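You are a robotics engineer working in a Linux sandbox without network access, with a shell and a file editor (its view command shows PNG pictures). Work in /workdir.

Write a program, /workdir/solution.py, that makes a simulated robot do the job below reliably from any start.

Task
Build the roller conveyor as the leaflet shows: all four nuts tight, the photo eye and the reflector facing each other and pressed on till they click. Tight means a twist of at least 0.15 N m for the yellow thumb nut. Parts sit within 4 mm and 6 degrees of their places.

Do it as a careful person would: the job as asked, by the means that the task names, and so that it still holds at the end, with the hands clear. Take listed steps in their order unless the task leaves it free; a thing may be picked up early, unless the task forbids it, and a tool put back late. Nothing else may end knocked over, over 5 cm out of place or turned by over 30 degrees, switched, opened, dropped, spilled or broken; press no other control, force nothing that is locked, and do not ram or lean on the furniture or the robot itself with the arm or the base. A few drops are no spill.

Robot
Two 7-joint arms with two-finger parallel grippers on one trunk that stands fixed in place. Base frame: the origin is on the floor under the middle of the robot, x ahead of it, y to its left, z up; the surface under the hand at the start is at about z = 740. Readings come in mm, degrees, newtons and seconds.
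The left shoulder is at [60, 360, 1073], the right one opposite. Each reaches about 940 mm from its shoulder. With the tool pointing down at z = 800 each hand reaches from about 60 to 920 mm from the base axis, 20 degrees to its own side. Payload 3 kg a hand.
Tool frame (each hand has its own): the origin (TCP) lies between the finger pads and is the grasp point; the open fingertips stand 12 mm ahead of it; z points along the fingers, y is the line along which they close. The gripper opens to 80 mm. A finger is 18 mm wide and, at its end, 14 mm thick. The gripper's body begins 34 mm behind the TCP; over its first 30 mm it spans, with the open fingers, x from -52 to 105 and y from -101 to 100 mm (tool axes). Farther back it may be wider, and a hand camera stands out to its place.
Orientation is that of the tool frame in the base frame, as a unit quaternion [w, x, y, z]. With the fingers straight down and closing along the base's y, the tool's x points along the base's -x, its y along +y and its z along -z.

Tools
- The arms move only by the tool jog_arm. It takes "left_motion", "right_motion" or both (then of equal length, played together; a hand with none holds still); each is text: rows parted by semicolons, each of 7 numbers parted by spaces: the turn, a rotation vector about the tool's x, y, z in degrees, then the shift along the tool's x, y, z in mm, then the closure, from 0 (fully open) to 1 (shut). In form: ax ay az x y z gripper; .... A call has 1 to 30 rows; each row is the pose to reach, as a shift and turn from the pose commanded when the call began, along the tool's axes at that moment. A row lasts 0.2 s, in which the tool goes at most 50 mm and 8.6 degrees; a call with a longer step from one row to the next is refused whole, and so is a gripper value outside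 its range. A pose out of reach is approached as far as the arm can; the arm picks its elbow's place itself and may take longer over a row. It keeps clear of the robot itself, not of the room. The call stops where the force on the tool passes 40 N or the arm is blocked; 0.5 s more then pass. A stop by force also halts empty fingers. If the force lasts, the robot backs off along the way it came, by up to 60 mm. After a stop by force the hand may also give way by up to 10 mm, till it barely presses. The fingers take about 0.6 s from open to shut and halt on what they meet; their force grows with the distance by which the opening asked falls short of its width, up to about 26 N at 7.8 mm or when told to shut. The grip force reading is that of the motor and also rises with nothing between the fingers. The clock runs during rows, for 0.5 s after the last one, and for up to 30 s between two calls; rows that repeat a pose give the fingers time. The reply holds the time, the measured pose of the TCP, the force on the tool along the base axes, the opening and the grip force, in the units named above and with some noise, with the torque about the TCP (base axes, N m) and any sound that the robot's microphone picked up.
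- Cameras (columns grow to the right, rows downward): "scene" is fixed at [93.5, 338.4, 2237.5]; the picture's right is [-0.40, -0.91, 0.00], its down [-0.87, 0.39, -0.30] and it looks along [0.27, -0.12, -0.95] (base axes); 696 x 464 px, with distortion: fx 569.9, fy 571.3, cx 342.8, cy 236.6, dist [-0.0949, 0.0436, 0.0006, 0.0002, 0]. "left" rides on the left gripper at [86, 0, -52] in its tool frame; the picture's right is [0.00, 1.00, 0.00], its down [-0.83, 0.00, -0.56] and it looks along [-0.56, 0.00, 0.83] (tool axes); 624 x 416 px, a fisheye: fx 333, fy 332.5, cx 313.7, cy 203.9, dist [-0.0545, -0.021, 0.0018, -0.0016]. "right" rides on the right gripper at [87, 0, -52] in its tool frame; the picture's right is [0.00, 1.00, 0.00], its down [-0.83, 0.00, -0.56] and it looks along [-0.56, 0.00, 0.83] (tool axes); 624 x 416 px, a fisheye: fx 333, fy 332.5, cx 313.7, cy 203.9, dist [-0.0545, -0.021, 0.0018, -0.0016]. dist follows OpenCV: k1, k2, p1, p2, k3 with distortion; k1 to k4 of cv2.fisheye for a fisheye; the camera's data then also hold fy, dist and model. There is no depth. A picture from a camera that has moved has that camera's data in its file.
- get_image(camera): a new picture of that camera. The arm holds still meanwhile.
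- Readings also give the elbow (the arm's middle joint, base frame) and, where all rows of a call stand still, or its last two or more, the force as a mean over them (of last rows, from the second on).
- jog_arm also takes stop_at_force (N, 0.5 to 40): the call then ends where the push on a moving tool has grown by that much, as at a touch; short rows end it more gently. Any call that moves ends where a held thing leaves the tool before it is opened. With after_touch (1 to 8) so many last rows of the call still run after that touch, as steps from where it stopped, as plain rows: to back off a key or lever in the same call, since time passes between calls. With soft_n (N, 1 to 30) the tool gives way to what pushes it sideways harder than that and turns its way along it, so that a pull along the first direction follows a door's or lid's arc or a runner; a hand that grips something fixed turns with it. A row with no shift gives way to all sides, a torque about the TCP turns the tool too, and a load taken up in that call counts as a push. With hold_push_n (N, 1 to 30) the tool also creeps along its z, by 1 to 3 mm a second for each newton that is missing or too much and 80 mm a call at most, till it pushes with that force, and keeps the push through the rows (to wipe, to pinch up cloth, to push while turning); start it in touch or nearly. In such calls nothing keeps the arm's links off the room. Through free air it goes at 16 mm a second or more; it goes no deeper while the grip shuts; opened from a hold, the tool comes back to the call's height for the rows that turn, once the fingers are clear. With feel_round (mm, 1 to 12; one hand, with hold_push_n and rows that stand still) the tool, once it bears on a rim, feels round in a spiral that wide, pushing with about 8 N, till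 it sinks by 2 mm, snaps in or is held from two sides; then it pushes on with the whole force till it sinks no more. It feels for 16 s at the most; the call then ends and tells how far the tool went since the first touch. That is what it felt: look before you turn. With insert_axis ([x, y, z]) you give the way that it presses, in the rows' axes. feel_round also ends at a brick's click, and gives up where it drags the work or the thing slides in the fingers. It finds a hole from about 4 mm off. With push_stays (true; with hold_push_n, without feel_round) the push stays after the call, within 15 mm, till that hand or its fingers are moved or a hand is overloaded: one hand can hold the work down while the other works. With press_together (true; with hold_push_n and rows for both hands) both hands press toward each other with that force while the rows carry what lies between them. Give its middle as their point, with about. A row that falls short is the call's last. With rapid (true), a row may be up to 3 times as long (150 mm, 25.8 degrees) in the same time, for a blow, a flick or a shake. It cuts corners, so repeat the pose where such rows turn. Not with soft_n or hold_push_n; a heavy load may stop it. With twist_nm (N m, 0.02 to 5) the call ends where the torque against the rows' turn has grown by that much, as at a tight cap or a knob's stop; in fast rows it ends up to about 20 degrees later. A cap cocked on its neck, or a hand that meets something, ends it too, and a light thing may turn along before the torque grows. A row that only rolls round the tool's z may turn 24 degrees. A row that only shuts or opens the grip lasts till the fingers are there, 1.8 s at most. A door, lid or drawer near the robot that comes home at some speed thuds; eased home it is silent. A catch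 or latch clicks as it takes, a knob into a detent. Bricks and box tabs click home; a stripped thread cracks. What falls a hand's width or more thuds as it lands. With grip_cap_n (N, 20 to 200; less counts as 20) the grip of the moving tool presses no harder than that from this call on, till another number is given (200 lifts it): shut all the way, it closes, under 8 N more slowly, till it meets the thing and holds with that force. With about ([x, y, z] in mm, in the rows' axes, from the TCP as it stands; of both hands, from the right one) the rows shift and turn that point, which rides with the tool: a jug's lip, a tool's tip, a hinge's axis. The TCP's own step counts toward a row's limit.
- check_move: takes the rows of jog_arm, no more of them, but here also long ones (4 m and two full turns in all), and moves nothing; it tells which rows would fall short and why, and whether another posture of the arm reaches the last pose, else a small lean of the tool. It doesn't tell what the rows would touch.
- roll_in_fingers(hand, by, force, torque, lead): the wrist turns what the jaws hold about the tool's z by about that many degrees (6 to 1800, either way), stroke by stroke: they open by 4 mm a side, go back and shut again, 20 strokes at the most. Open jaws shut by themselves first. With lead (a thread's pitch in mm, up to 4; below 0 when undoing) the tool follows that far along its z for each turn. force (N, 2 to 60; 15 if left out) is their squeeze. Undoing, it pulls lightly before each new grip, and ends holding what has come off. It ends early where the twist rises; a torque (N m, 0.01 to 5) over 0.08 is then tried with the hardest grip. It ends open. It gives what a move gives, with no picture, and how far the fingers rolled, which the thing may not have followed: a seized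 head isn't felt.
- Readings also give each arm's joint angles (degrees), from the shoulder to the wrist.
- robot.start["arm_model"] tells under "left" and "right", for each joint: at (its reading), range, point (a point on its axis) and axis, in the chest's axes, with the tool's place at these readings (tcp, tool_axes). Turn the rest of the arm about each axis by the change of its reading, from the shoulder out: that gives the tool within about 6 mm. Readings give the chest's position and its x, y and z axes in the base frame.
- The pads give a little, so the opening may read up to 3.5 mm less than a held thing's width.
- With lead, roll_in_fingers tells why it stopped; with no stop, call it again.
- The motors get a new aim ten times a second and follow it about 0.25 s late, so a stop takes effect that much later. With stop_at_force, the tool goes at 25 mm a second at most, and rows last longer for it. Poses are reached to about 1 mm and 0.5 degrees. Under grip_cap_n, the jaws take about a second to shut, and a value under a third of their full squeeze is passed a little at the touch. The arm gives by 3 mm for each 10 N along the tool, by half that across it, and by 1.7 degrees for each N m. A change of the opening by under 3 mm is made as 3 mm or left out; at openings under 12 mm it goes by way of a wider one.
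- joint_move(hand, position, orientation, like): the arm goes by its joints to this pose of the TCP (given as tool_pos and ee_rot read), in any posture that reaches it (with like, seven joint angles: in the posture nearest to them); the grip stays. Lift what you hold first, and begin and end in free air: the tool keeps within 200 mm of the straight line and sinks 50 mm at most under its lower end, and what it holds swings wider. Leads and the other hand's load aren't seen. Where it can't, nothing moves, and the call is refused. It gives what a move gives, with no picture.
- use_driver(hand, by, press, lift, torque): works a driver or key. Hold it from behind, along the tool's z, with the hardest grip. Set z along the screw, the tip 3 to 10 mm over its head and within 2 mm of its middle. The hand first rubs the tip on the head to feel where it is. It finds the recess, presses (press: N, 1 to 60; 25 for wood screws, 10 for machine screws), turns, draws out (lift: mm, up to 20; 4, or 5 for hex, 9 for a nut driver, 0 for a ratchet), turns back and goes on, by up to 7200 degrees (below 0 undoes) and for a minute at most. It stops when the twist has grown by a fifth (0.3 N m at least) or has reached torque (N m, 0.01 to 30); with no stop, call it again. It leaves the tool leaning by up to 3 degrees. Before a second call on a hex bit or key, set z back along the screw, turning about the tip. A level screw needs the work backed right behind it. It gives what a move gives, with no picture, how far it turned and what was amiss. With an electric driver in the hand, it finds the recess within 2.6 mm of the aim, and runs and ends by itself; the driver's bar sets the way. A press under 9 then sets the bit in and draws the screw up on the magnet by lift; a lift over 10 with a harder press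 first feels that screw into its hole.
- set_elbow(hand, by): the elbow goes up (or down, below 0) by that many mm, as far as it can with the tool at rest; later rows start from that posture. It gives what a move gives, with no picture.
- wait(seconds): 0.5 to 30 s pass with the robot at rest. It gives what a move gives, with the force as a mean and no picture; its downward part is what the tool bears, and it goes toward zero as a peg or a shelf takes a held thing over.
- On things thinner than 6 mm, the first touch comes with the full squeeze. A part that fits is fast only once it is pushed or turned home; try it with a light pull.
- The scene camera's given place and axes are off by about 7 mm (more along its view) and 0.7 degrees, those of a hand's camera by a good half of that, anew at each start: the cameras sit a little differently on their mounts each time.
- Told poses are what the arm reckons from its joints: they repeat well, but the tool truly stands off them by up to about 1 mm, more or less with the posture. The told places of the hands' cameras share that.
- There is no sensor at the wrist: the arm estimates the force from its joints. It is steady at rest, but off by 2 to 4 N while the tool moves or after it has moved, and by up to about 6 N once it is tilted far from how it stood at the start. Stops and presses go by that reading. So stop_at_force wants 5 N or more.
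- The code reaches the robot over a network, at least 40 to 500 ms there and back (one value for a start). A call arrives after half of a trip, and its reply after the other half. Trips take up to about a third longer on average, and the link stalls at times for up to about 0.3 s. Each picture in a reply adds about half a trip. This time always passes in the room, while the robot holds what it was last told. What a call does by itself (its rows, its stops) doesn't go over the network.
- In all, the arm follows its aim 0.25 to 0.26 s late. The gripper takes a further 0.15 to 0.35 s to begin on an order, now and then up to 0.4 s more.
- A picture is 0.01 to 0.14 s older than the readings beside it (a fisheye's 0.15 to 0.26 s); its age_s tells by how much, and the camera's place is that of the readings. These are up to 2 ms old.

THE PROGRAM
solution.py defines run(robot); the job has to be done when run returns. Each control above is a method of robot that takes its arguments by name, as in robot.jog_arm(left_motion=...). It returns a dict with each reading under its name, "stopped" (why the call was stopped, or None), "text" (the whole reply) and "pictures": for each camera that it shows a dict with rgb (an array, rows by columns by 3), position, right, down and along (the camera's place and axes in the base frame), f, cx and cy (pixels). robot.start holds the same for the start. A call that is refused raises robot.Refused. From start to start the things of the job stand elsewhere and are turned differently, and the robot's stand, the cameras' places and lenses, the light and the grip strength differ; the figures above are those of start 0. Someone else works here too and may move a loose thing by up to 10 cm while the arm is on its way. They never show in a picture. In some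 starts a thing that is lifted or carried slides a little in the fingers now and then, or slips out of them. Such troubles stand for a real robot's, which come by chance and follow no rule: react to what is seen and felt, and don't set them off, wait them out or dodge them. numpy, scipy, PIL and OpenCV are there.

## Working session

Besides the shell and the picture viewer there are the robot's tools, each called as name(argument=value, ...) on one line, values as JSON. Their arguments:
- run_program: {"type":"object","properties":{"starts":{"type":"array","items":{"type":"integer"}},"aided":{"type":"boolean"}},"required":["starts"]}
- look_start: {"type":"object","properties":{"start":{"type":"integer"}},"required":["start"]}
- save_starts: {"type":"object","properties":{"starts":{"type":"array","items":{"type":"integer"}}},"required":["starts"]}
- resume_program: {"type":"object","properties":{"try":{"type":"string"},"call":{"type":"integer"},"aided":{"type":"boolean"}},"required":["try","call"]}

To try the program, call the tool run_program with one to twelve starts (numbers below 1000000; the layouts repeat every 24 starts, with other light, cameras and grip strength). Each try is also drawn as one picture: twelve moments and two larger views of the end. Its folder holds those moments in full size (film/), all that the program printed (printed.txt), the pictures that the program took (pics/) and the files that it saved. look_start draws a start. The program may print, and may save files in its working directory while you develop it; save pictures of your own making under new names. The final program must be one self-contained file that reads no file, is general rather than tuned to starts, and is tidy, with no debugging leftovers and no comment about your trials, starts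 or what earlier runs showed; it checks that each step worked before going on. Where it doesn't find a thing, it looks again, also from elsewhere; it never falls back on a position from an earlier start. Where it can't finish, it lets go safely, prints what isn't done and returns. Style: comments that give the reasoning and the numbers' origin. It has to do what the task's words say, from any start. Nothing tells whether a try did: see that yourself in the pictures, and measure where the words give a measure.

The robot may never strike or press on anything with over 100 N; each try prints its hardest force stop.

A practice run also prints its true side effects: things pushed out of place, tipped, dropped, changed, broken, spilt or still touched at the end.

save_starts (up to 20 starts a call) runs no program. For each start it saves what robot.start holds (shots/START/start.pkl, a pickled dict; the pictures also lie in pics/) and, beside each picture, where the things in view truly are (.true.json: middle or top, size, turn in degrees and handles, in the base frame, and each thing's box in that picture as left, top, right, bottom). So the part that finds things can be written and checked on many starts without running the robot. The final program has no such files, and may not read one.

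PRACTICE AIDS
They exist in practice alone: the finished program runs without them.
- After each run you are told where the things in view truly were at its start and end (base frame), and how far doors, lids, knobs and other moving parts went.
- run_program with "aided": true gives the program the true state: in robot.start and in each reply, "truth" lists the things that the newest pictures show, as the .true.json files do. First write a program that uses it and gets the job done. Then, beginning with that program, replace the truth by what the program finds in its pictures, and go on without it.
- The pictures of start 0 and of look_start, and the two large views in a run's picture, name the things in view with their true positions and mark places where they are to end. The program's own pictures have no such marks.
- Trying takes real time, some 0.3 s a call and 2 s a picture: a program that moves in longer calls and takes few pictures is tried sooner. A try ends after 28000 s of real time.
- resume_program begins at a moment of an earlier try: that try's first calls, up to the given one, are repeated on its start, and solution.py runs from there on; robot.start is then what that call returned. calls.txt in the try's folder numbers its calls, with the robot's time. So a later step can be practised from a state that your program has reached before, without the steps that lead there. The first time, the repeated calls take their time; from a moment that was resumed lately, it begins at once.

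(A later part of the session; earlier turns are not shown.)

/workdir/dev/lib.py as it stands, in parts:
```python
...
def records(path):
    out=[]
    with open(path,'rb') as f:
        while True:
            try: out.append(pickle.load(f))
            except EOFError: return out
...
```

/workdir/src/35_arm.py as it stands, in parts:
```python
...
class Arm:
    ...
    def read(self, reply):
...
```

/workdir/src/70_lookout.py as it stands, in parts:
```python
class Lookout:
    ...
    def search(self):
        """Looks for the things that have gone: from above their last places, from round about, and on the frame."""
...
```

```bash
cd /workdir; cat src/70_lookout.py
```

```text
class Lookout:
    """Keeps the site up to date by the hand cameras."""

    def __init__(self, site, arms, planner, pilot):
        self.site, self.arms, self.planner, self.pilot = site, arms, planner, pilot
        self.dice = np.random.default_rng(0)

    def look_from(self, arm, place, yaw, pitch):
        """A picture with the hand at this place, or as much nearer to its shoulder as its reach asks."""
        back = unit((arm.kin.shoulder - place) * (1, 1, 0))
        poses = np.array([pose(place + d * back, hand_down(yaw, pitch)) for d in range(0, 161, 20)])
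        self.pilot.travel(arm, poses[np.argmax(self.planner.effort(arm, poses) < 4)])
        return arm.look()

    def look_at(self, point, earlier=(), distance=270.0, facing=Z):
        """A picture of a point from as near the direction `facing` as may be, and unlike the earlier ones."""
        site, choices = self.site, []
        turns = np.array([pose(R=hand_down(yaw, pitch) @ rot(X, side))
                          for yaw in range(-150, 181, 30) for pitch in (-27, -14, 0, 14) for side in (-16, 0, 16)])
        sight = rot(Y, -27) @ Z             # the clear middle of the picture, between its rim and the fingers
        toward = -turns[:, :3, :3] @ sight
        cost = (np.degrees(np.arccos(np.clip(toward @ facing, -1, 1))) / 20) ** 2
        for view in earlier:
            cost += 12 * np.exp(-(norm(toward - unit(view.eye - point)) / 0.3) ** 2)
        around = point + 15 * np.array([X, -X, Y, -Y]) + 10 * Z
        screens = site.screens().near(point, distance)
        cost += [10 * screens.hide(point + distance * d, around).mean() for d in toward]
        for arm in self.arms:
            poses = pose(point) @ turns @ pose(-arm.mount[:3, 3] - distance * sight)
            free = np.flatnonzero(hand_boxes(80).clearance(poses, site.obstacles(), 30.0) > 25) if not arm.load else []
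            # Turning the hand and calling on the other arm take time.
            way = norm(poses[free, :3, 0] - arm.T[:3, 0]) / 3 + (apart(arm.T, PARK[arm.side])[0] < 10)
            choices += zip(cost[free] + way + self.planner.effort(arm, poses[free]), poses[free], [arm] * len(free))
        cost, T, arm = min(choices, key=lambda choice: choice[0], default=(np.inf, None, None))
        if not np.isfinite(cost):
            return []
        self.pilot.travel(arm, T)
        if arm.width < 70:
            arm.fingers(80)
        return [arm.look()]

    def take_bearings(self):
        """Finds the frame, the bench and the leaflet, sets the cameras right, and reads the leaflet."""
        site, views = self.site, []
        self.pilot.park(*self.arms)
        site.plate = self.find_frame()
        site.tall = Boxes([box((160, 500), (-500, 500), (-PLATE_LEVEL, 255))]).moved(site.plate)
        x, y, _ = site.plate[:3, 3]
        for arm, side in zip(self.arms, (1, -1)):
            self.calibrate(arm, side)
            views += [self.look_from(arm, place, 0, pitch) for place, pitch in (
                ((x - 70, y, 970), -3), ((x + 70, y + 300 * side, 1090), -8), ((390, y + 300 * side, 1080), -25))]
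        site.frame = frame_boxes().moved(site.plate)
        self.measure_bench(views)
        for place in ((0, 0), (-60, 150), (-60, -150)):
            leaflet = find_leaflet(Chart(views, site.plate, BENCH, (60, 340), (-420, 420), site.frame), views, site.frame)
            if leaflet is not None:
                break
            views.append(self.look_from(self.arms[int(place[1] < 0)], (x + place[0], y + place[1], 1050), 0, 0))
        else:
            raise Setback("the leaflet was not found")
        site.tall = leaflet_boxes(leaflet)
        panel, tries = apply(leaflet, (-20, -135, 47)), []
        for _ in range(4):
            tries += self.look_at(panel, tries, 260, unit(Z - 0.7 * leaflet[:3, 0]))
            reading = tries and read_leaflet(tries[-1], leaflet)
            if reading:
                site.steps = leaflet_steps(*reading)
                return
        raise Setback("the leaflet could not be read")

    def find_frame(self):
        for place in ((620, 0), (480, 0), (560, 250), (560, -250)):
            plate, score = find_plate(self.look_from(self.arms[int(place[1] < 0)], (*place, 1080), 0, -18))
            if score > 0.3:
                return pose(plate[:3, 3], rot(Z, heading(plate[:3, 0])))
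        raise Setback("the frame was not found")

    def calibrate(self, arm, side):
        """Sights the plate from five turns of the hand: it seems to wander by the camera's error on its mount."""
        site, views, seen = self.site, [], []
        for ahead, yaw, pitch in ((20, 0, -22), (-40, -70, 0), (-40, 0, 0), (-40, 70, 0), (-112, 0, 18),
                                  (-20, -35, -12), (-20, 35, -12), (-70, 0, 8)):
            view = self.look_from(arm, (site.plate[0, 3] + ahead, site.plate[1, 3] + 20 * side, 945), yaw, pitch)
            plate, score = find_plate(view)
            views.append(view)
            if score > 0.3 and apart(plate, site.plate)[0] < 25:
                seen.append((view.T, plate))
            if len(seen) >= 4 and len(views) >= 5:
                break
        else:
            raise Setback(f"the {arm.side} camera does not show the plate")
        for _ in range(2):
            plate, error = fit_mount(seen)
            arm.mount = arm.mount @ error
            for view in views:
                view.T = view.T @ error
            seen = [(view.T, T) for view in views for T in [register(view, plate)[0]] if T is not None] or seen
        arm.neutral = camera_shade(views, plate)
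        if arm is self.arms[0]:
            site.plate = pose((*plate[:2, 3], BENCH + PLATE_LEVEL), plate[:3, :3])
        offset = site.plate[:3, 3] - plate[:3, 3]
        arm.bias, arm.T, arm.aim = arm.bias + offset, shifted(arm.T, offset), shifted(arm.aim, offset)

    def measure_bench(self, views):
        """The blue top's outline. Walls rise behind it and on its right; on its left stands another bench."""
        site = self.site
        chart = Chart(views, site.plate, BENCH, (-450, 560), (-760, 760), site.frame)
        blue = ndimage.binary_opening(chart.shows(BENCH_BLUE) > 0.2, iterations=3)
        (near, far), (right, left) = (axis[blue.sum(k) > 40][[0, -1]] for axis, k in ((chart.xs, 1), (chart.ys, 0)))
        middle, half = box((near, far), (right, left), (0, 0))
        site.bench = chart.frame @ middle, half
        site.walls = Boxes([box((far - 12, far + 200), (right, left), (0, 1200)),
                            box((near - 600, far), (right - 200, right + 12), (0, 1200)),
                            box((near, far), (left + 70, left + 200), (0, 250))]).moved(chart.frame)

    def take_stock(self, scatter=0):
        """Goes over the whole bench in strips, and adds the things that are not yet known.

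        With a scatter (mm) the strips lie elsewhere, so that glare and cover fall on other things."""
        site, views, shift = self.site, [], self.dice.uniform(-scatter, scatter, 2)
        T, half = site.bench
        for strip, y in enumerate(np.linspace(half[1] - 125, 125 - half[1], 5)):
            for x in np.arange(110 - half[0], half[0] - 100, 215)[::(-1) ** strip]:
                point = apply(T, (x + shift[0], y + shift[1], 10))
                while site.tall.gap(point) < 25:            # draw back into the lane before the leaflet
                    point = point - 15 * T[:3, 0]
                views += self.look_at(point)
        self.add_things(views, T[:3, 3], half)

    def add_things(self, views, middle, half, level=13):
        """Searches the pictures for the missing things, at a level over the bench and within half sizes of a middle.

        The plate is left to the higher levels: a thing on the rollers could pass for one that lies under them."""
        site = self.site
        x, y, _ = apply(inv(site.plate), middle)
        screens = site.screens()
        chart = Chart(views, site.plate, BENCH + level, (x - half[0], x + half[0]), (y - half[1], y + half[1]), screens)
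        for kind in [kind for kind, count in site.missing().items() if count]:
            parts = all_boxes(t for t in site.loose if t.kind is not TRAY)
            spots = (spot for spot in likely_spots(chart, kind, parts)
                     if site.has_room(kind, shifted(spot, -5 * Z)) and (level > 13 or not over_plate(spot, screens)))
            for spot in islice(spots, 2 * site.missing()[kind] + 4):
                if site.missing()[kind]:
                    self.admit(kind, spot, views, screens + parts if kind is TRAY else screens)

    def admit(self, kind, spot, views, screens):
        """Notes the thing that shows at a spot. A faint or odd find has to show well in closer pictures too."""
        T, score = self.identify(kind, spot, views, screens)
        odd = self.site.lost and (laid_flat(kind, T, screens) is None or over_plate(T, screens))
        if score > 0.55 and (score < 0.72 or odd):
            earlier, views = best_views(views, T[:3, 3], screens, 1), []
            for _ in range(3 if self.site.lost else 2):
                views += self.look_at(T[:3, 3], earlier + views, 230)
            T, score = self.identify(kind, level_frame(T), views, screens)
        if score > 0.7:
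            self.site.note(Thing(kind, right_way_round(kind, T, views, screens)))

    def identify(self, kind, spot, views, screens):
        """The pose that a thing of this kind has at a spot, among those in which it can lie, and its score."""
        site, boxes = self.site, kind.shape.boxes

        def possible(T):
            return site.has_room(kind, T) and not holes_through(boxes.moved(T), views, site.plate)

        T, score = recognise(kind, spot, views, screens)
        if not possible(T) or boxes.clearance(T[None], site.frame)[0] < -6:
            score = 0.0
        if (score < 0.8 or over_plate(T, screens)) and any(thing.kind is kind for thing in site.lost):
            fallen, merit = recognise_fallen(kind, spot, views, screens)
            # It has to rest on something, or in a slot. With its freedom this fit also finds more where there is nothing.
            rests = abs(boxes.clearance(fallen[None], site.things() + GROUND)[0] + 2) < 12
            if merit - 0.06 > score and rests and possible(fallen):
                return fallen, merit - 0.06
        return T, score

    def search(self):
        """Looks for the things that have gone: from above their last places, from round about, and on the frame."""
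        site = self.site
        for thing in [thing for thing in site.lost if not thing.sought]:
            thing.sought, views = True, []
            for reach, angle in ((0, 0), (0, 0), (130, 0), (130, 90), (130, 180), (130, 270)):
                point = np.r_[thing.T[:2, 3], BENCH + 10] + rot(Z, angle) @ X * reach
                if thing in site.lost and site.inset(point) > -40:
                    views += self.look_at(point, views if not reach else ())
                    if len(views) > 1:
                        self.add_things(views, thing.T[:3, 3], (300, 300))
            if thing in site.lost and site.frame.gap(thing.T[:3, 3]) < 250:
                self.search_frame()

    def search_frame(self):
        """Looks at the frame from above and then, if need be, from both sides under its bars."""
        site, views = self.site, []
        above = [((0, y, BAR_TOP), Z) for y in (120, 40, -40, -120)]
        aslant = [((40 * s, y * s, 12), unit(Z + 0.8 * s * X)) for s in (-1, 1) for y in (-110, 0, 110)]
        for looks in (above, aslant):
            for point, facing in looks if site.lost else ():
                views += self.look_at(apply(site.plate, point), (), 260, facing)
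            for level in (84, 66, 45, 24):      # on the rollers, on the bars, leaning on them, and on the plate
                if site.lost and views:
                    self.add_things(views, site.plate[:3, 3], (130, 210), level)

    def refresh(self, views, spot, reach, wanted=None):
        """Fits anew the loose things round a spot, and strikes off those that are gone or have plainly moved.

        The one that is wanted next has to fit; for the others it will do that their colours show."""
        site = self.site
        for thing in [t for t in site.loose if t.boxes().gap(spot) < reach and not any(t is arm.load for arm in self.arms)]:
            kind, screens = thing.kind, site.things(thing, *(t for t in site.loose if t.kind is TRAY))
            if kind.shape.exposure(views[-1], thing.T, screens) < 0.35:
                continue
            shows = kind.shape.likeness(views[-1:], thing.T, screens, shaded=True) > 0.5
            T, score = settle_on(kind, thing.T, views, screens, 2.0, 0.4)
            if score < 0.72 or len(views) > 1 and not shows:
                T, score = settle_on(kind, thing.T, views[-1:], screens, 6.0, 0.4)
            if score > 0.62 and apart(T, thing.T)[0] < 8:
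                thing.T = T
            elif kind is not TRAY and (score > 0.62 or not shows or thing is wanted):
                site.strike_off(thing)

    def review(self, spot):
        """Checks the things round a spot where something unforeseen has happened."""
        views = self.look_at(np.r_[spot[:2], BENCH + 10])
        if views:
            self.refresh(views, spot, 170)

    def faces_backward(self, thing):
        """Whether a sensor faces the other way than noted. From above that hardly shows, so it looks from both sides."""
        if thing.kind not in SENSORS:
            return False
        views = [view for side in (1, -1) for view in self.look_at(thing.T[:3, 3], (), 230, unit(Z + side * thing.T[:3, 0]))]
        screens = self.site.things(thing, *(t for t in self.site.loose if t.kind is TRAY))
        T, _ = settle_on(thing.kind, thing.T, views, screens, 2.0, 1.0)
        return facing_votes(thing.kind, T, views, screens) < -0.2       # each of the two views gives about 0.5

    def sight_load(self, arm, view):
        """Fits the held thing, if it shows. The pads centre and square it, but between them it may slide or turn."""
        near, far = (fit(arm.load.kind.shape, view.tool @ arm.grip, [view], [slide, 0.4, slide, 0.2, turn, 0.3],
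                         view.tool[:3, :3], trust=0.6) for slide, turn in ((0.8, 0.7), (4, 6)))
        T, score = far if far[1] > near[1] + 0.05 else near
        if score > 0.55:
            arm.grip = inv(view.tool) @ T
        return score > 0.55

    def sight_frame(self, view, otherwise):
        """The frame as it stands to the hand in this posture, with the arm's own error in it."""
        plate, _ = register(view, self.site.plate)
        return plate if plate is not None and apart(plate, self.site.plate)[0] < 5 else otherwise

    def sight_seat(self, thing, views):
        """Where a part that should be in its seat truly lies, and how well it shows there."""
        kind, screens = thing.kind, self.site.things(thing)
        doubt = [2, 2, 2, 0 if kind in ROLLERS else 2, 3, 0 if kind is NUT else 3]
        return fit(kind.shape, thing.T, views, doubt, thing.T[:3, :3], screens, 0.3)

    def check_seat(self, thing, views):
        """Makes sure that a mounted part sits within the task's 4 mm and 6 degrees, less the doubt of a picture.

        If it doesn't seem so even from two more sides, it counts as loose again."""
        site = self.site
        for more in range(3):
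            if more or not views:
                views = views + self.look_at(thing.T[:3, 3], views, 220)
            T, score = self.sight_seat(thing, views)
            shift, turn = apart(T, thing.T)
            if score > 0.6 and shift < 3 and turn < 4 and not self.faces_backward(thing):
                return
        site.mounted.remove(thing)
        site.loose.append(thing)
        thing.T = T
        if score < 0.6:
            site.strike_off(thing)
        raise Setback(f"the {thing.kind.name} does not sit in its place")
```

```bash
cd /workdir; cat dev/lib.py | head -80; cat dev/calls.py; cat dev/trace.py; ls runs | tail -40
```

```text
import glob,json,pickle,time,sys,re
for f in sorted(glob.glob('/workdir/src/[0-9]*.py')): exec(compile(open(f).read(),f,'exec'))
np.set_printoptions(suppress=True,precision=2,linewidth=170)
def picture(path):
    path=path[:-4] if path.endswith('.png') else path
    d=json.load(open(path+'.json')); d['rgb']=cv2.imread(path+'.png')[...,::-1].copy(); return d
def save(name,rgb,k=1):
    if rgb.dtype!=np.uint8: rgb=np.clip(rgb,0,255).astype(np.uint8)
    if k!=1: rgb=cv2.resize(rgb,None,fx=k,fy=k,interpolation=cv2.INTER_CUBIC)
    cv2.imwrite('/workdir/view/'+name,rgb[...,::-1] if rgb.ndim==3 else rgb)
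def tiles(ims,cols):
    ims=list(ims); h=max(i.shape[0] for i in ims); w=max(i.shape[1] for i in ims)
    ims=[np.pad(i,((0,h-i.shape[0]),(0,w-i.shape[1]))+((0,0),)*(i.ndim-2)) for i in ims]
    while len(ims)%cols: ims.append(np.zeros_like(ims[0]))
    return np.vstack([np.hstack(ims[i:i+cols]) for i in range(0,len(ims),cols)])
def label(im,s):
    im=np.ascontiguousarray(im); cv2.putText(im,str(s),(4,16),0,0.55,(255,255,0),2); return im
def six(T): return np.r_[T[:3,3],turn_vector(T[:3,:3])]
def start_truth(s):
    out=[]
    for c in ('scene','left','right'):
        for t in json.load(open(f'/workdir/shots/{s}/pics/000_{c}.true.json'))['things']:
            if not any(o['name']==t['name'] and o['centre']==t['centre'] for o in out): out.append(t)
    return out
def start(s): return pickle.load(open(f'/workdir/shots/{s}/start.pkl','rb'))
def tool_of(o,side):
    w,x,y,z=o[side+'_ee_rot']; return pose(o[side+'_tool_pos'],Rotation.from_quat([x,y,z,w]).as_matrix())
def survey(s):
    f=glob.glob(f'/workdir/runs/00[89]_start{s}/survey.pkl')
    if not f: return None
    out=[]; st=start(s)
    for side,o in pickle.load(open(f[0],'rb')):
        v=View(o['pictures'][side]); v.side=side
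        v.mount=inv(tool_of(st,side))@View(st['pictures'][side]).told
        v.tool=v.told@inv(v.mount)
        out.append(v)
    return out
def world(s):
    C=pickle.load(open('/workdir/dev/calib.pkl','rb')).get(s)
    if C is None: return None,None
    V=survey(s)
    for v in V:
        E,b=C[v.side]; v.T=shifted(v.told@E,b); v.tool=shifted(v.tool,b)
    for side,ks in (('left',(0,1)),('right',(8,9))):
        b=bench_shade([V[k] for k in ks],C['plate'])
        for v in V:
            if v.side==side: v.bench=b
    return V,C['plate']
DEBUG=False
def draw(v,shape,T,r=40,screens=None,size=300,gamma=.7):
    uv=v.project(T[:3,3]); d=norm(v.eye-T[:3,3]); k=size/2/(333*r/d)
    M=np.array([[-k,0,size/2+k*uv[0]],[0,-k,size/2+k*uv[1]]])
    im=cv2.warpAffine(v.rgb,M,(size,size),flags=cv2.INTER_CUBIC); im=(255*(im/255)**gamma).astype(np.uint8)
    if shape is None: return im
    p,n,c=shape.outline(v,T,screens)
    for q,cc in zip(v.project(apply(T,p))@M[:,:2].T+M[:,2],c): cv2.circle(im,(int(q[0]*4),int(q[1]*4)),4,(0,255,0) if cc else (255,0,255),-1,shift=2)
    return im
KINDS={k.name:k for k in PARTS+(TRAY,)}; KINDS.update(rail=RAIL,nut=NUT)
def shot(path,s=0,state=None):
    side='left' if 'left' in path.split('/')[-1] else 'right'
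    st=start(s); v=View(picture(path)); m=inv(tool_of(st,side))@View(st['pictures'][side]).told
    C=pickle.load(open(state or '/workdir/dev/state0.pkl','rb')); mount,b=C[side]
    v.tool=shifted(v.told@inv(m),b); v.T=v.tool@mount; v.bench=shot.bench[side]; return v
def records(path):
    out=[]
    with open(path,'rb') as f:
        while True:
            try: out.append(pickle.load(f))
            except EOFError: return out
def rundir(r): return glob.glob(f'/workdir/runs/{r}' if '_' in str(r) else f'/workdir/runs/*_start{r}')[-1] if '_' in str(r) else sorted(glob.glob(f'/workdir/runs/*_start{r}'))[-1]
class Run:
    def __init__(s,r):
        s.d=rundir(r); s.replies=records(s.d+'/replies.pkl'); s.meta={m['n']:m for m in records(s.d+'/views.pkl')}; s.snaps=records(s.d+'/snaps.pkl')
        s.start=s.replies[0][2]; s.Refused=KeyError
        if glob.glob(s.d+'/origin.txt'):
            o=Run(open(s.d+'/origin.txt').read()); s.start=o.start; n0=min([x['n'] for x in s.snaps]+[n-2 for n in s.meta]); s.replies=[None]*n0+s.replies
        else:
            for c in s.start['pictures']: s.start['pictures'][c]=picture(f'{s.d}/pics/000_{c}')
        s.files=sorted(glob.glob(s.d+'/pics/*.png'),key=lambda f:int(f.split('/')[-1].split('_')[0]))
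        s.neutral={}
exec(open('dev/lib.py').read())
R=Run(sys.argv[1]); side=sys.argv[4] if len(sys.argv)>4 else 'right'
for n in range(int(sys.argv[2]),int(sys.argv[3])+1):
    name,a,o=R.replies[n]
    print(n,name,{k:(v[-52:] if isinstance(v,str) else np.round(v,1) if isinstance(v,list) else v) for k,v in a.items() if k not in ('orientation',)})
    if isinstance(o,dict) and side+'_tool_pos' in o: print('     ',o[side+'_tool_pos'],o[side+'_ft_force'],o[side+'_width'],o[side+'_joint angles'],o['stopped'], [l for l in o['text'].split('\n') if not re.match('(left|right|t:|chest)',l)])


# ---- development tracing ----
import pickle, time, os, sys, traceback, io
np.set_printoptions(suppress=True, precision=1, linewidth=200)
cv2.setNumThreads(1)
KINDS = {k.name: k for k in PARTS + (TRAY,)}
class Tap:
    def __init__(s, robot):
        s.r, s.start, s.Refused, s.n, s.truth, s.t = robot, robot.start, robot.Refused, 0, {}, 0
        s.f = open('replies.pkl', 'wb'); s.keep('start', {}, robot.start)
    def keep(s, name, args, o):
        if isinstance(o, dict):
            s.t = o.get('t', s.t)
            o = dict(o, pictures={k: {a: b for a, b in v.items() if a != 'rgb'} for k, v in o['pictures'].items()})
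        pickle.dump((name, args, o), s.f); s.f.flush()
    def __getattr__(s, name):
        def call(**a):
            s.n += 1
            if s.n > BUDGET: raise RuntimeError('call budget spent')
            try: o = getattr(s.r, name)(**a)
            except s.Refused as e:
                log('REFUSED', name, e); s.keep(name, a, str(e)); raise
            s.keep(name, a, o)
            heard = [l for l in o['text'].split('\n') if l.startswith('heard')]
            if heard or (o['stopped'] and 'as much as was asked' not in o['stopped']): log('  !', name, (o['stopped'] or '')[:150], *heard)
            return o
        return call
TAP = None; B = None; LOG = None; BUDGET = 1450
def log(*a): print(f'[{TAP.n if TAP else 0} {TAP.t if TAP else 0:.0f}s]', *a, flush=True, file=LOG)
def six(T): return np.r_[T[:3, 3], turn_vector(T[:3, :3])]
def at(T): return '(%.0f,%.0f,%.0f)' % tuple(T[:3, 3])
def wrap_method(cls, name, before=None, after=None):
    f = getattr(cls, name)
    def g(*a, **k):
        c = before(*a, **k) if before else None
        r = f(*a, **k)
        if after: after(r, c, *a, **k)
        return r
    setattr(cls, name, g)
class Pick(pickle.Pickler):
    def persistent_id(s, o):
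        return ('kind', o.name) if isinstance(o, Kind) else ('robot',) if isinstance(o, Tap) else None
class Unpick(pickle.Unpickler):
    def persistent_load(s, i): return KINDS[i[1]] if i[0] == 'kind' else TAP
    def find_class(s, m, n): return globals()[n] if m in ('<run_path>', '__main__', 'builtins') and n in globals() else super().find_class(m, n)
def snapshot():
    site = B.site
    d = {k: (v.items if isinstance(v, Boxes) else v) for k, v in vars(site).items() if k not in ('loose', 'mounted', 'lost', 'doubts', 'steps')}
    things = lambda ts: [dict(vars(t), kind=t.kind.name) for t in ts]
    arms = [{k: v for k, v in vars(a).items() if k not in ('robot', 'kin', 'reply', 'load')} | {'load': site.loose.index(a.load) if a.load in site.loose else None} for a in B.arms]
    with open('snaps.pkl', 'ab') as f:
        pickle.dump(dict(n=TAP.n, site=d, loose=things(site.loose), mounted=things(site.mounted), lost=things(site.lost), arms=arms), f)
def keep_view(r, c, arm):
    r.n = TAP.n; r.side = arm.side
    with open('views.pkl', 'ab') as f: pickle.dump(dict(n=TAP.n, side=arm.side, T=r.T, tool=r.tool, opening=r.opening, neutral=r.neutral, grip=arm.grip if arm.load else None, load=arm.load and arm.load.kind.name), f)
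wrap_method(Arm, 'look', after=keep_view)
def stock(r, c, self, *a): log('  missing', {k.name: n for k, n in self.site.missing().items() if n}, 'cpu %.0f' % time.process_time())
wrap_method(Lookout, 'add_things', lambda self, *a, **k: snapshot(), lambda r, c, self, *a, **k: stock(r, c, self))
wrap_method(Lookout, 'identify', after=lambda r, c, self, *a: setattr(self, 'last', r))
def admitted(r, c, self, kind, *a):
    T, score = self.last
    new = len(self.site.loose) > c[0]
    if new: t = self.site.loose[-1]; t.score = score; log('  found', kind.name, at(t.T), '%.0f' % heading(level_frame(t.T)[:3, 0]), 'up', t.T[2, :3], '%.2f' % score, 'checked' * (TAP.n > c[1]))
    elif TAP.n > c[1]: log('  rejected', kind.name, at(T), '%.2f' % score)
wrap_method(Lookout, 'admit', lambda self, *a: (len(self.site.loose), TAP.n), admitted)
wrap_method(Lookout, 'calibrate', after=lambda r, c, self, arm, side: log('calib', arm.side, six(inv(arm.told_mount) @ arm.mount), arm.bias, self.site.plate[:3, 3]))
wrap_method(Lookout, 'measure_bench', after=lambda r, c, self, v: log('bench', apply(inv(self.site.plate), self.site.bench[0][:3, 3]), self.site.bench[1]))
def refreshed(r, c, self, views, *a):
    for t, T in c:
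        if t not in self.site.loose: log('  gone', t.kind.name, at(T))
        elif apart(t.T, T)[0] > 1.5 or apart(t.T, T)[1] > 2: log('  refit', t.kind.name, at(T), (t.T - T)[:3, 3], '%.1f' % apart(t.T, T)[1])
wrap_method(Lookout, 'refresh', lambda self, *a: [(t, t.T) for t in self.site.loose], refreshed)
wrap_method(Lookout, 'sight_load', lambda self, arm, v: arm.grip, lambda r, c, self, arm, v: log('  load' if r else '  LOAD UNSEEN', (arm.grip - c)[:3, 3], turn_vector(arm.grip[:3, :3] @ c[:3, :3].T)))
_votes = facing_votes
def facing_votes(kind, T, views, screens):
    r = _votes(kind, T, views, screens); log('  facing', kind.name, '%.2f' % r, ['%.2f' % _votes(kind, T, [v], screens) for v in views]); return r
wrap_method(Lookout, 'sight_frame', after=lambda r, c, self, v, o: r is o and log('  frame not registered'))
wrap_method(Lookout, 'sight_seat', after=lambda r, c, self, t, *a: log('  seat', t.kind.name, (r[0] - t.T)[:3, 3], turn_vector(r[0][:3, :3] @ t.T[:3, :3].T), '%.2f' % r[1]))
wrap_method(Builder, 'pick', lambda self, m: log('PICK', m.arm.side, m.thing.kind.name, at(m.thing.T), '->', 'other hand' if isinstance(m, Handover) else at(m.target), 'lean %.0f cost %.1f cpu %.0f' % (lean(m.take), m.cost, time.process_time())))
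wrap_method(Builder, 'push', lambda self, m: log('PUSH', m.arm.side, m.thing.kind.name, at(m.thing.T), m.stroke, 'lean %.0f cost %.1f cpu %.0f' % (lean(m.start), m.cost, time.process_time())))
def wrap_static(cls, name, after):
    f = getattr(cls, name)
    def g(*a, **k):
        r = f(*a, **k); after(r, *a, **k); return r
    setattr(cls, name, staticmethod(g))
wrap_static(Builder, 'engage', lambda r, arm, hand: log('  insert', r, (arm.T - hand)[:3, 3], 'F', arm.force, 'stop' if arm.reply['stopped'] else ''))
wrap_method(Builder, 'tighten', after=lambda r, c, self, arm: log('  tight', at(arm.T)))
wrap_method(Arm, 'feel_in', lambda self, f: self.T, lambda r, c, self, f: log('  felt', (self.T - c)[:3, 3], self.force, self.reply['stopped']))
wrap_method(Arm, 'wring', after=lambda r, c, self: log('  twist %.2f' % r))
wrap_method(Builder, 'put_down', lambda self, arm, T: log('  put down at', at(T)))
_fill = Builder.fill
def fill(self, *a):
    try: _fill(self, *a)
    except GivenUp as e:
        log('GIVEN UP', e); FAILS.append(str(e))
        raise
FAILS = []; Builder.fill = fill
wrap_method(Builder, 'recover', lambda self: snapshot())
_run = run
def run(robot):
    global TAP, B, LOG
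    LOG = open('log.txt', 'w'); out, sys.stdout = sys.stdout, LOG
    TAP = Tap(robot)
    if RESUME:
        g = dict(globals()); exec('import glob,json,re\nnp.set_printoptions' + open('/workdir/dev/lib.py').read().split('np.set_printoptions')[1], g)
        old = g['Run'](RESUME[0]); B = old.builder(RESUME[1]); TAP.n = RESUME[1]; open('origin.txt', 'w').write(old.d.split('/')[-1])
        for a in B.arms:
            a.robot = TAP
            if B.n != RESUME[1]: a.read([r[2] for r in old.replies[:RESUME[1] + 1] if r and 'left_ee_rot' in r[2]][-1]); a.aim = a.T.copy(); a.load = None
        B.lookout.take_bearings = lambda: None; B.site.steps = leaflet_steps([5, 7], 1)
        stock0 = B.lookout.take_stock; B.lookout.take_stock = lambda *a: a and stock0(*a)
    else: B = Builder(TAP)
    try:
        if MODE == 'survey':
            steps = B.lookout.take_bearings(); B.lookout.take_stock(); snapshot()
        elif MODE == 'full':
            cls = Builder; globals()['Builder'] = lambda r: B
            _run(TAP)
        else: experiment(B)
    except Exception: traceback.print_exc(file=sys.stdout)
    log('end cpu %.0f' % time.process_time())
    sys.stdout = out; L = open('log.txt').read().split('\n')
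    print('mounted', len(B.site.mounted), 'setbacks', sum(l.startswith('Trying') for l in L), FAILS, '|', ' | '.join(l[:100] for l in L[-4:-1] if not l.startswith('[') or 'end cpu' in l))
037_start0
037_start1
037_start2
037_start3
037_start4
037_start5
037_start6
037_start7
037_start8
037_start9
038_start10
038_start11
038_start12
038_start13
038_start14
038_start15
038_start16
038_start17
038_start18
038_start19
039_start0
039_start1
039_start2
039_start3
039_start4
039_start5
039_start6
039_start7
039_start8
039_start9
040_start61
040_start62
040_start65
040_start66
040_start68
040_start69
040_start83
040_start84
040_start94
040_start95
```

```bash
cd /workdir; cat > dev/w3.py <<'E'
exec(open('dev/lib.py').read())
import os
def wrings(d):
    rep=records(d+'/replies.pkl'); out=[]
    for n,(name,a,o) in enumerate(rep):
        if name=='roll_in_fingers' and isinstance(o,dict) and n+10<len(rep):
            side=a['hand']
            nx=rep[n+1]
            if nx[0]=='jog_arm' and '-30.000' in nx[1].get(side+'_motion',''):
                try:
                    m=[rep[n+k][2][side+'_moment'][2] for k in range(0,11)]
                    g=[rep[n+k][2][side+'_grasp_force'] for k in range(3,10)]
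                except Exception: continue
                out.append((n,side,m,np.mean(g),o['stopped'],re.search(r'rolled: (\S+)',o['text']).group(1)))
    return out
for d in sorted(glob.glob('runs/0'+sys.argv[1]+'_start*')):
    if not os.path.exists(d+'/replies.pkl'): continue
    for n,side,m,g,st,rl in wrings(d):
        print(d[5:],n,side[0],'%.2f'%(np.mean(m[5:10])-m[2]),np.array(m),'g%.0f'%g,bool(st),rl)
E
OMP_NUM_THREADS=1 python dev/w3.py 40
```

```text
040_start61 488 l 0.26 [ 0.15  0.13 -0.01  0.1   0.4   0.33  0.21  0.11  0.3   0.3   0.08] g23 False 400.0
040_start61 530 r 0.31 [-0.16 -0.07 -0.23 -0.21  0.04 -0.09 -0.09  0.3   0.27  0.   -0.14] g23 True 308.0
040_start61 571 l 0.14 [0.06 0.11 0.19 0.27 0.4  0.31 0.31 0.41 0.36 0.28 0.07] g23 True 252.0
040_start61 582 l 0.11 [0.03 0.1  0.2  0.15 0.31 0.16 0.43 0.42 0.35 0.17 0.07] g23 True 23.0
040_start61 593 l 0.11 [0.24 0.2  0.23 0.23 0.44 0.3  0.25 0.44 0.28 0.42 0.18] g23 True 2.0
040_start61 604 l 0.15 [0.12 0.18 0.2  0.33 0.32 0.27 0.51 0.36 0.32 0.28 0.12] g23 True 65.0
040_start61 615 l 0.08 [0.13 0.19 0.23 0.26 0.26 0.16 0.44 0.35 0.37 0.25 0.08] g23 True 2.0
040_start61 626 l 0.09 [0.17 0.03 0.14 0.2  0.31 0.22 0.05 0.41 0.3  0.16 0.  ] g23 True 2.0
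040_start62 420 l 0.08 [0.12 0.3  0.33 0.24 0.4  0.17 0.25 0.58 0.56 0.5  0.11] g33 True 307.0
040_start62 431 l 0.16 [0.23 0.35 0.29 0.29 0.37 0.24 0.36 0.61 0.63 0.43 0.24] g33 True 208.0
040_start62 442 l 0.23 [0.24 0.2  0.31 0.36 0.34 0.37 0.44 0.81 0.58 0.49 0.28] g33 True 17.0
040_start62 495 r 0.19 [-0.06 -0.09  0.03 -0.07  0.32  0.04  0.16  0.31  0.28  0.33  0.04] g33 True 288.0
040_start62 536 l 0.37 [0.15 0.31 0.25 0.24 0.24 0.68 0.59 0.73 0.57 0.51 0.24] g33 True 209.0
040_start62 579 l 0.27 [0.33 0.12 0.22 0.27 0.44 0.26 0.23 0.49 0.66 0.81 0.31] g33 True 268.0
040_start65 458 l 0.20 [-0.15  0.03  0.01  0.02 -0.09 -0.11  0.11  0.26  0.24  0.57 -0.05] g24 True 817.0
040_start65 505 r 0.14 [-0.07 -0.19 -0.08 -0.06  0.09 -0.04 -0.04  0.31  0.    0.05 -0.12] g24 True 184.0
040_start65 516 r 0.25 [-0.18 -0.05 -0.21 -0.25 -0.06  0.06  0.1   0.11  0.01 -0.06 -0.27] g24 True 22.0
040_start65 559 r 0.22 [-0.24 -0.12 -0.04 -0.02  0.04  0.06 -0.02  0.32  0.4   0.12 -0.04] g24 True 230.0
040_start65 608 l 0.18 [ 0.01  0.04 -0.06 -0.1   0.03  0.15  0.22  0.29 -0.04 -0.03  0.  ] g24 True 767.0
040_start65 619 l 0.30 [-0.04 -0.02 -0.11 -0.1   0.15 -0.08  0.07  0.32  0.31  0.33  0.02] g24 True 278.0
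040_start68 420 r 0.53 [-0.04 -0.06 -0.18 -0.22 -0.01  0.17  0.22  0.37  0.5   0.47  0.03] g39 True 209.0
040_start68 462 l 0.29 [0.15 0.21 0.12 0.24 0.18 0.28 0.38 0.42 0.57 0.42 0.09] g39 True 209.0
040_start68 503 l 0.44 [ 0.    0.06 -0.06 -0.04  0.19  0.12  0.35  0.49  0.53  0.42 -0.06] g39 True 208.0
040_start68 569 l 0.48 [ 0.11  0.03 -0.03 -0.13  0.06  0.14  0.29  0.69  0.56  0.55  0.09] g39 True 199.0
040_start83 524 l 0.30 [ 0.04  0.11  0.07  0.19  0.04 -0.02  0.41  0.41  0.49  0.56  0.08] g44 True 234.0
040_start83 572 r 0.29 [-0.01  0.03  0.09  0.24  0.47  0.42  0.07  0.16  0.56  0.69  0.01] g44 True 184.0
040_start83 613 r 0.24 [ 0.12  0.25  0.09 -0.03  0.38  0.34  0.27  0.04  0.39  0.61  0.08] g44 True 282.0
040_start83 657 l 0.28 [ 0.08  0.03  0.17  0.17  0.28  0.26  0.43  0.5   0.58  0.5  -0.07] g44 True 237.0
040_start84 466 r 0.25 [-0.06  0.09  0.08  0.11  0.26  0.11  0.15  0.56  0.43  0.42  0.13] g31 True 184.0
040_start84 511 l 0.13 [-0.11  0.03  0.02  0.12  0.11 -0.01 -0.16  0.28  0.43  0.22 -0.1 ] g31 True 230.0
040_start84 522 l 0.12 [-0.02  0.05 -0.03 -0.02 -0.06  0.22  0.17  0.06  0.11 -0.09 -0.03] g31 False 400.0
040_start84 533 l 0.29 [ 0.13 -0.25 -0.18 -0.2  -0.05 -0.19  0.17  0.25  0.21  0.1   0.06] g31 True 98.0
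040_start84 576 r 0.18 [-0.06 -0.08  0.13  0.12  0.03  0.37  0.46  0.34  0.2   0.2   0.03] g31 True 208.0
040_start84 661 l 0.16 [-0.03 -0.14 -0.02  0.03 -0.02 -0.16  0.05  0.25  0.35  0.21 -0.13] g31 True 185.0
040_start84 672 l 0.35 [-0.18 -0.1  -0.21 -0.14  0.05 -0.01 -0.02  0.29  0.3   0.14 -0.05] g31 True 63.0
040_start94 493 r 0.40 [-0.17 -0.05  0.02 -0.04  0.04  0.27  0.52  0.54  0.45  0.33  0.  ] g35 True 209.0
040_start94 536 l 0.25 [ 0.09  0.05  0.04 -0.09  0.3  -0.1   0.21  0.41  0.45  0.46 -0.03] g35 True 230.0
040_start94 579 l 0.26 [ 0.15  0.04  0.12  0.09  0.24  0.37  0.29  0.37  0.53  0.33 -0.04] g35 True 209.0
040_start94 649 l 0.27 [ 0.04  0.07  0.16  0.23  0.3   0.26  0.49  0.61  0.47  0.31 -0.01] g35 True 208.0
040_start95 422 r 0.39 [ 0.19  0.14  0.07  0.18  0.11  0.31  0.59  0.49  0.51  0.4  -0.08] g36 True 262.0
040_start95 486 l 0.31 [ 0.03  0.04 -0.01  0.02  0.23  0.05  0.15  0.42  0.39  0.49  0.04] g36 True 256.0
040_start95 528 l 0.24 [0.06 0.08 0.18 0.17 0.28 0.18 0.33 0.6  0.55 0.46 0.12] g36 True 209.0
040_start95 593 r 0.10 [0.02 0.19 0.29 0.14 0.36 0.26 0.22 0.37 0.41 0.7  0.17] g36 True 184.0
040_start95 604 r 0.41 [ 0.    0.19  0.01 -0.1   0.41  0.17  0.67  0.54  0.35  0.35  0.18] g36 True 2.0
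```

```bash
cd /workdir; cat > dev/w3.py <<'E'
exec(open('dev/lib.py').read())
import os
def wrings(d):
    rep=records(d+'/replies.pkl'); out=[]
    for n,(name,a,o) in enumerate(rep):
        if name=='roll_in_fingers' and isinstance(o,dict) and n+10<len(rep):
            side=a['hand']
            nx=rep[n+1]
            if nx[0]=='jog_arm' and '-30.000' in nx[1].get(side+'_motion',''):
                try:
                    m=[rep[n+k][2][side+'_moment'][2] for k in range(0,11)]
                    g=[rep[n+k][2][side+'_grasp_force'] for k in range(3,10)]
                    w=[rep[n+k][2][side+'_width'] for k in range(3,10)]
                except Exception: continue
                out.append((n,side,m,np.mean(g),o['stopped'],re.search(r'rolled: (\S+)',o['text']).group(1),w))
    return out
rows=[]
for d in sorted(glob.glob('runs/0*_start*')):
    if int(d[5:8])<int(sys.argv[1]) or not os.path.exists(d+'/replies.pkl'): continue
    for n,side,m,g,st,rl,w in wrings(d):
        peak=np.sort(m[4:10])[-2:].mean()-m[2]
        rows.append((np.mean(m[5:10])-m[2],peak,np.ptp(w[1:]),g,bool(st)))
        if np.ptp(w[1:])<0.6 or peak<0.2: print(d[5:],n,side[0],'%.2f %.2f'%(np.mean(m[5:10])-m[2],peak),np.array(w),'g%.0f'%g,bool(st),rl)
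rows=np.array(rows); print(len(rows))
for lo,hi in ((0,25),(25,30),(30,36),(36,60)):
    r=rows[(rows[:,3]>=lo)&(rows[:,3]<hi)&(rows[:,2]>0.4)]; print(lo,hi,len(r),r.mean(0),r.std(0), (r[:,1]>0.18).mean(), (r[:,1]>0.2).mean())
print(rows[:,3].min())
E
OMP_NUM_THREADS=1 python dev/w3.py 30
```

```text
031_start54 623 r 0.06 0.14 [24.8 24.8 24.5 23.9 23.9 23.9 24.7] g35 True 184.0
031_start56 651 l 0.45 0.58 [24.6 24.3 23.8 23.8 23.8 23.8 23.8] g44 True 209.0
031_start57 481 l 0.14 0.20 [25.  24.6 24.2 24.2 24.2 24.6 25. ] g27 False 400.0
031_start63 628 l 0.11 0.16 [24.9 24.9 24.4 24.1 24.4 24.9 24.9] g28 True 129.0
031_start63 639 l 0.02 0.13 [24.9 24.9 24.4 24.1 24.4 24.9 24.9] g28 True 2.0
031_start64 537 r 0.08 0.20 [24.9 25.1 24.9 24.2 24.2 24.2 24.9] g22 True 230.0
034_start102 679 l 0.01 0.15 [25.  24.5 24.  24.  24.7 25.  25. ] g30 True 209.0
034_start55 1763 l 0.07 0.16 [24.6 24.1 24.1 24.6 24.9 24.9 24.4] g30 False 400.0
035_start112 499 r 0.48 0.61 [24.5 23.8 23.8 23.8 23.8 23.8 24.1] g45 True 235.0
035_start113 529 r 0.06 0.15 [24.1 23.8 23.8 23.8 24.1 24.5 24.5] g32 True 235.0
036_start120 636 l 0.49 0.56 [25.  24.7 24.2 24.2 24.2 24.2 24.7] g34 True 208.0
036_start123 568 l 0.25 0.35 [24.6 24.2 23.8 23.8 24.  24.  24.4] g40 True 208.0
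036_start124 549 l -0.28 -0.10 [24.8 24.8 24.5 24.  24.  24.  24. ] g30 True 112.0
036_start125 546 r -0.01 0.14 [24.9 24.9 24.6 24.  24.3 24.9 24.9] g24 True 237.0
036_start126 678 r 0.09 0.19 [24.8 24.8 24.6 23.9 24.4 24.8 25.1] g28 True 111.0
038_start11 725 r -0.04 -0.02 [24.9 24.9 24.9 24.9 24.9 24.9 24.9] g28 True 291.0
038_start11 736 r -0.05 0.08 [24.9 24.9 24.9 24.9 24.9 24.9 24.9] g28 False 400.0
038_start17 900 l 0.07 0.20 [25.  25.2 24.8 24.1 24.1 24.8 25.2] g25 True 223.0
038_start18 542 r 0.09 0.18 [25.  25.  24.8 24.  24.  24.2 24.8] g23 True 220.0
039_start0 657 l 0.03 0.16 [24.1 24.1 24.1 24.8 24.8 24.8 24.1] g26 False 400.0
039_start5 701 r 0.16 0.29 [24.9 24.6 24.1 24.1 24.1 24.1 24.6] g30 True 209.0
039_start7 1068 l 0.43 0.51 [24.8 24.4 24.  24.  24.  24.  24.4] g41 True 209.0
040_start61 615 l 0.08 0.18 [25.1 24.9 24.4 24.1 24.6 25.1 25.1] g23 True 2.0
040_start65 458 l 0.20 0.40 [24.8 24.8 24.8 24.8 25.2 25.2 25.2] g24 True 817.0
040_start65 608 l 0.18 0.32 [24.8 24.8 24.8 24.8 24.8 24.8 24.8] g24 True 767.0
040_start68 420 r 0.53 0.67 [24.6 24.1 24.1 24.1 24.1 24.1 24.6] g39 True 209.0
040_start68 462 l 0.29 0.38 [24.9 24.4 24.1 24.1 24.1 24.1 24.6] g39 True 209.0
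040_start68 503 l 0.44 0.57 [24.9 24.6 24.1 24.1 24.1 24.1 24.6] g39 True 208.0
040_start68 569 l 0.48 0.66 [24.9 24.4 24.1 24.1 24.1 24.1 24.6] g39 True 199.0
040_start83 524 l 0.30 0.46 [24.6 24.4 23.8 23.8 23.8 23.8 24.1] g44 True 234.0
040_start83 657 l 0.28 0.37 [24.6 24.4 23.8 23.8 23.8 23.8 23.8] g44 True 237.0
340
0 25 44 [ 0.2   0.32  0.95 23.25  0.95] [0.08 0.09 0.08 0.98 0.21] 0.9318181818181818 0.9090909090909091
25 30 107 [ 0.22  0.35  0.92 27.75  0.93] [0.1  0.11 0.15 1.45 0.26] 0.9626168224299065 0.9252336448598131
30 36 93 [ 0.27  0.41  0.88 32.48  0.95] [0.11 0.11 0.14 1.9  0.23] 0.956989247311828 0.956989247311828
36 60 90 [ 0.32  0.48  0.81 40.02  0.99] [0.09 0.09 0.15 2.61 0.1 ] 1.0 1.0
21.671428571428574
```

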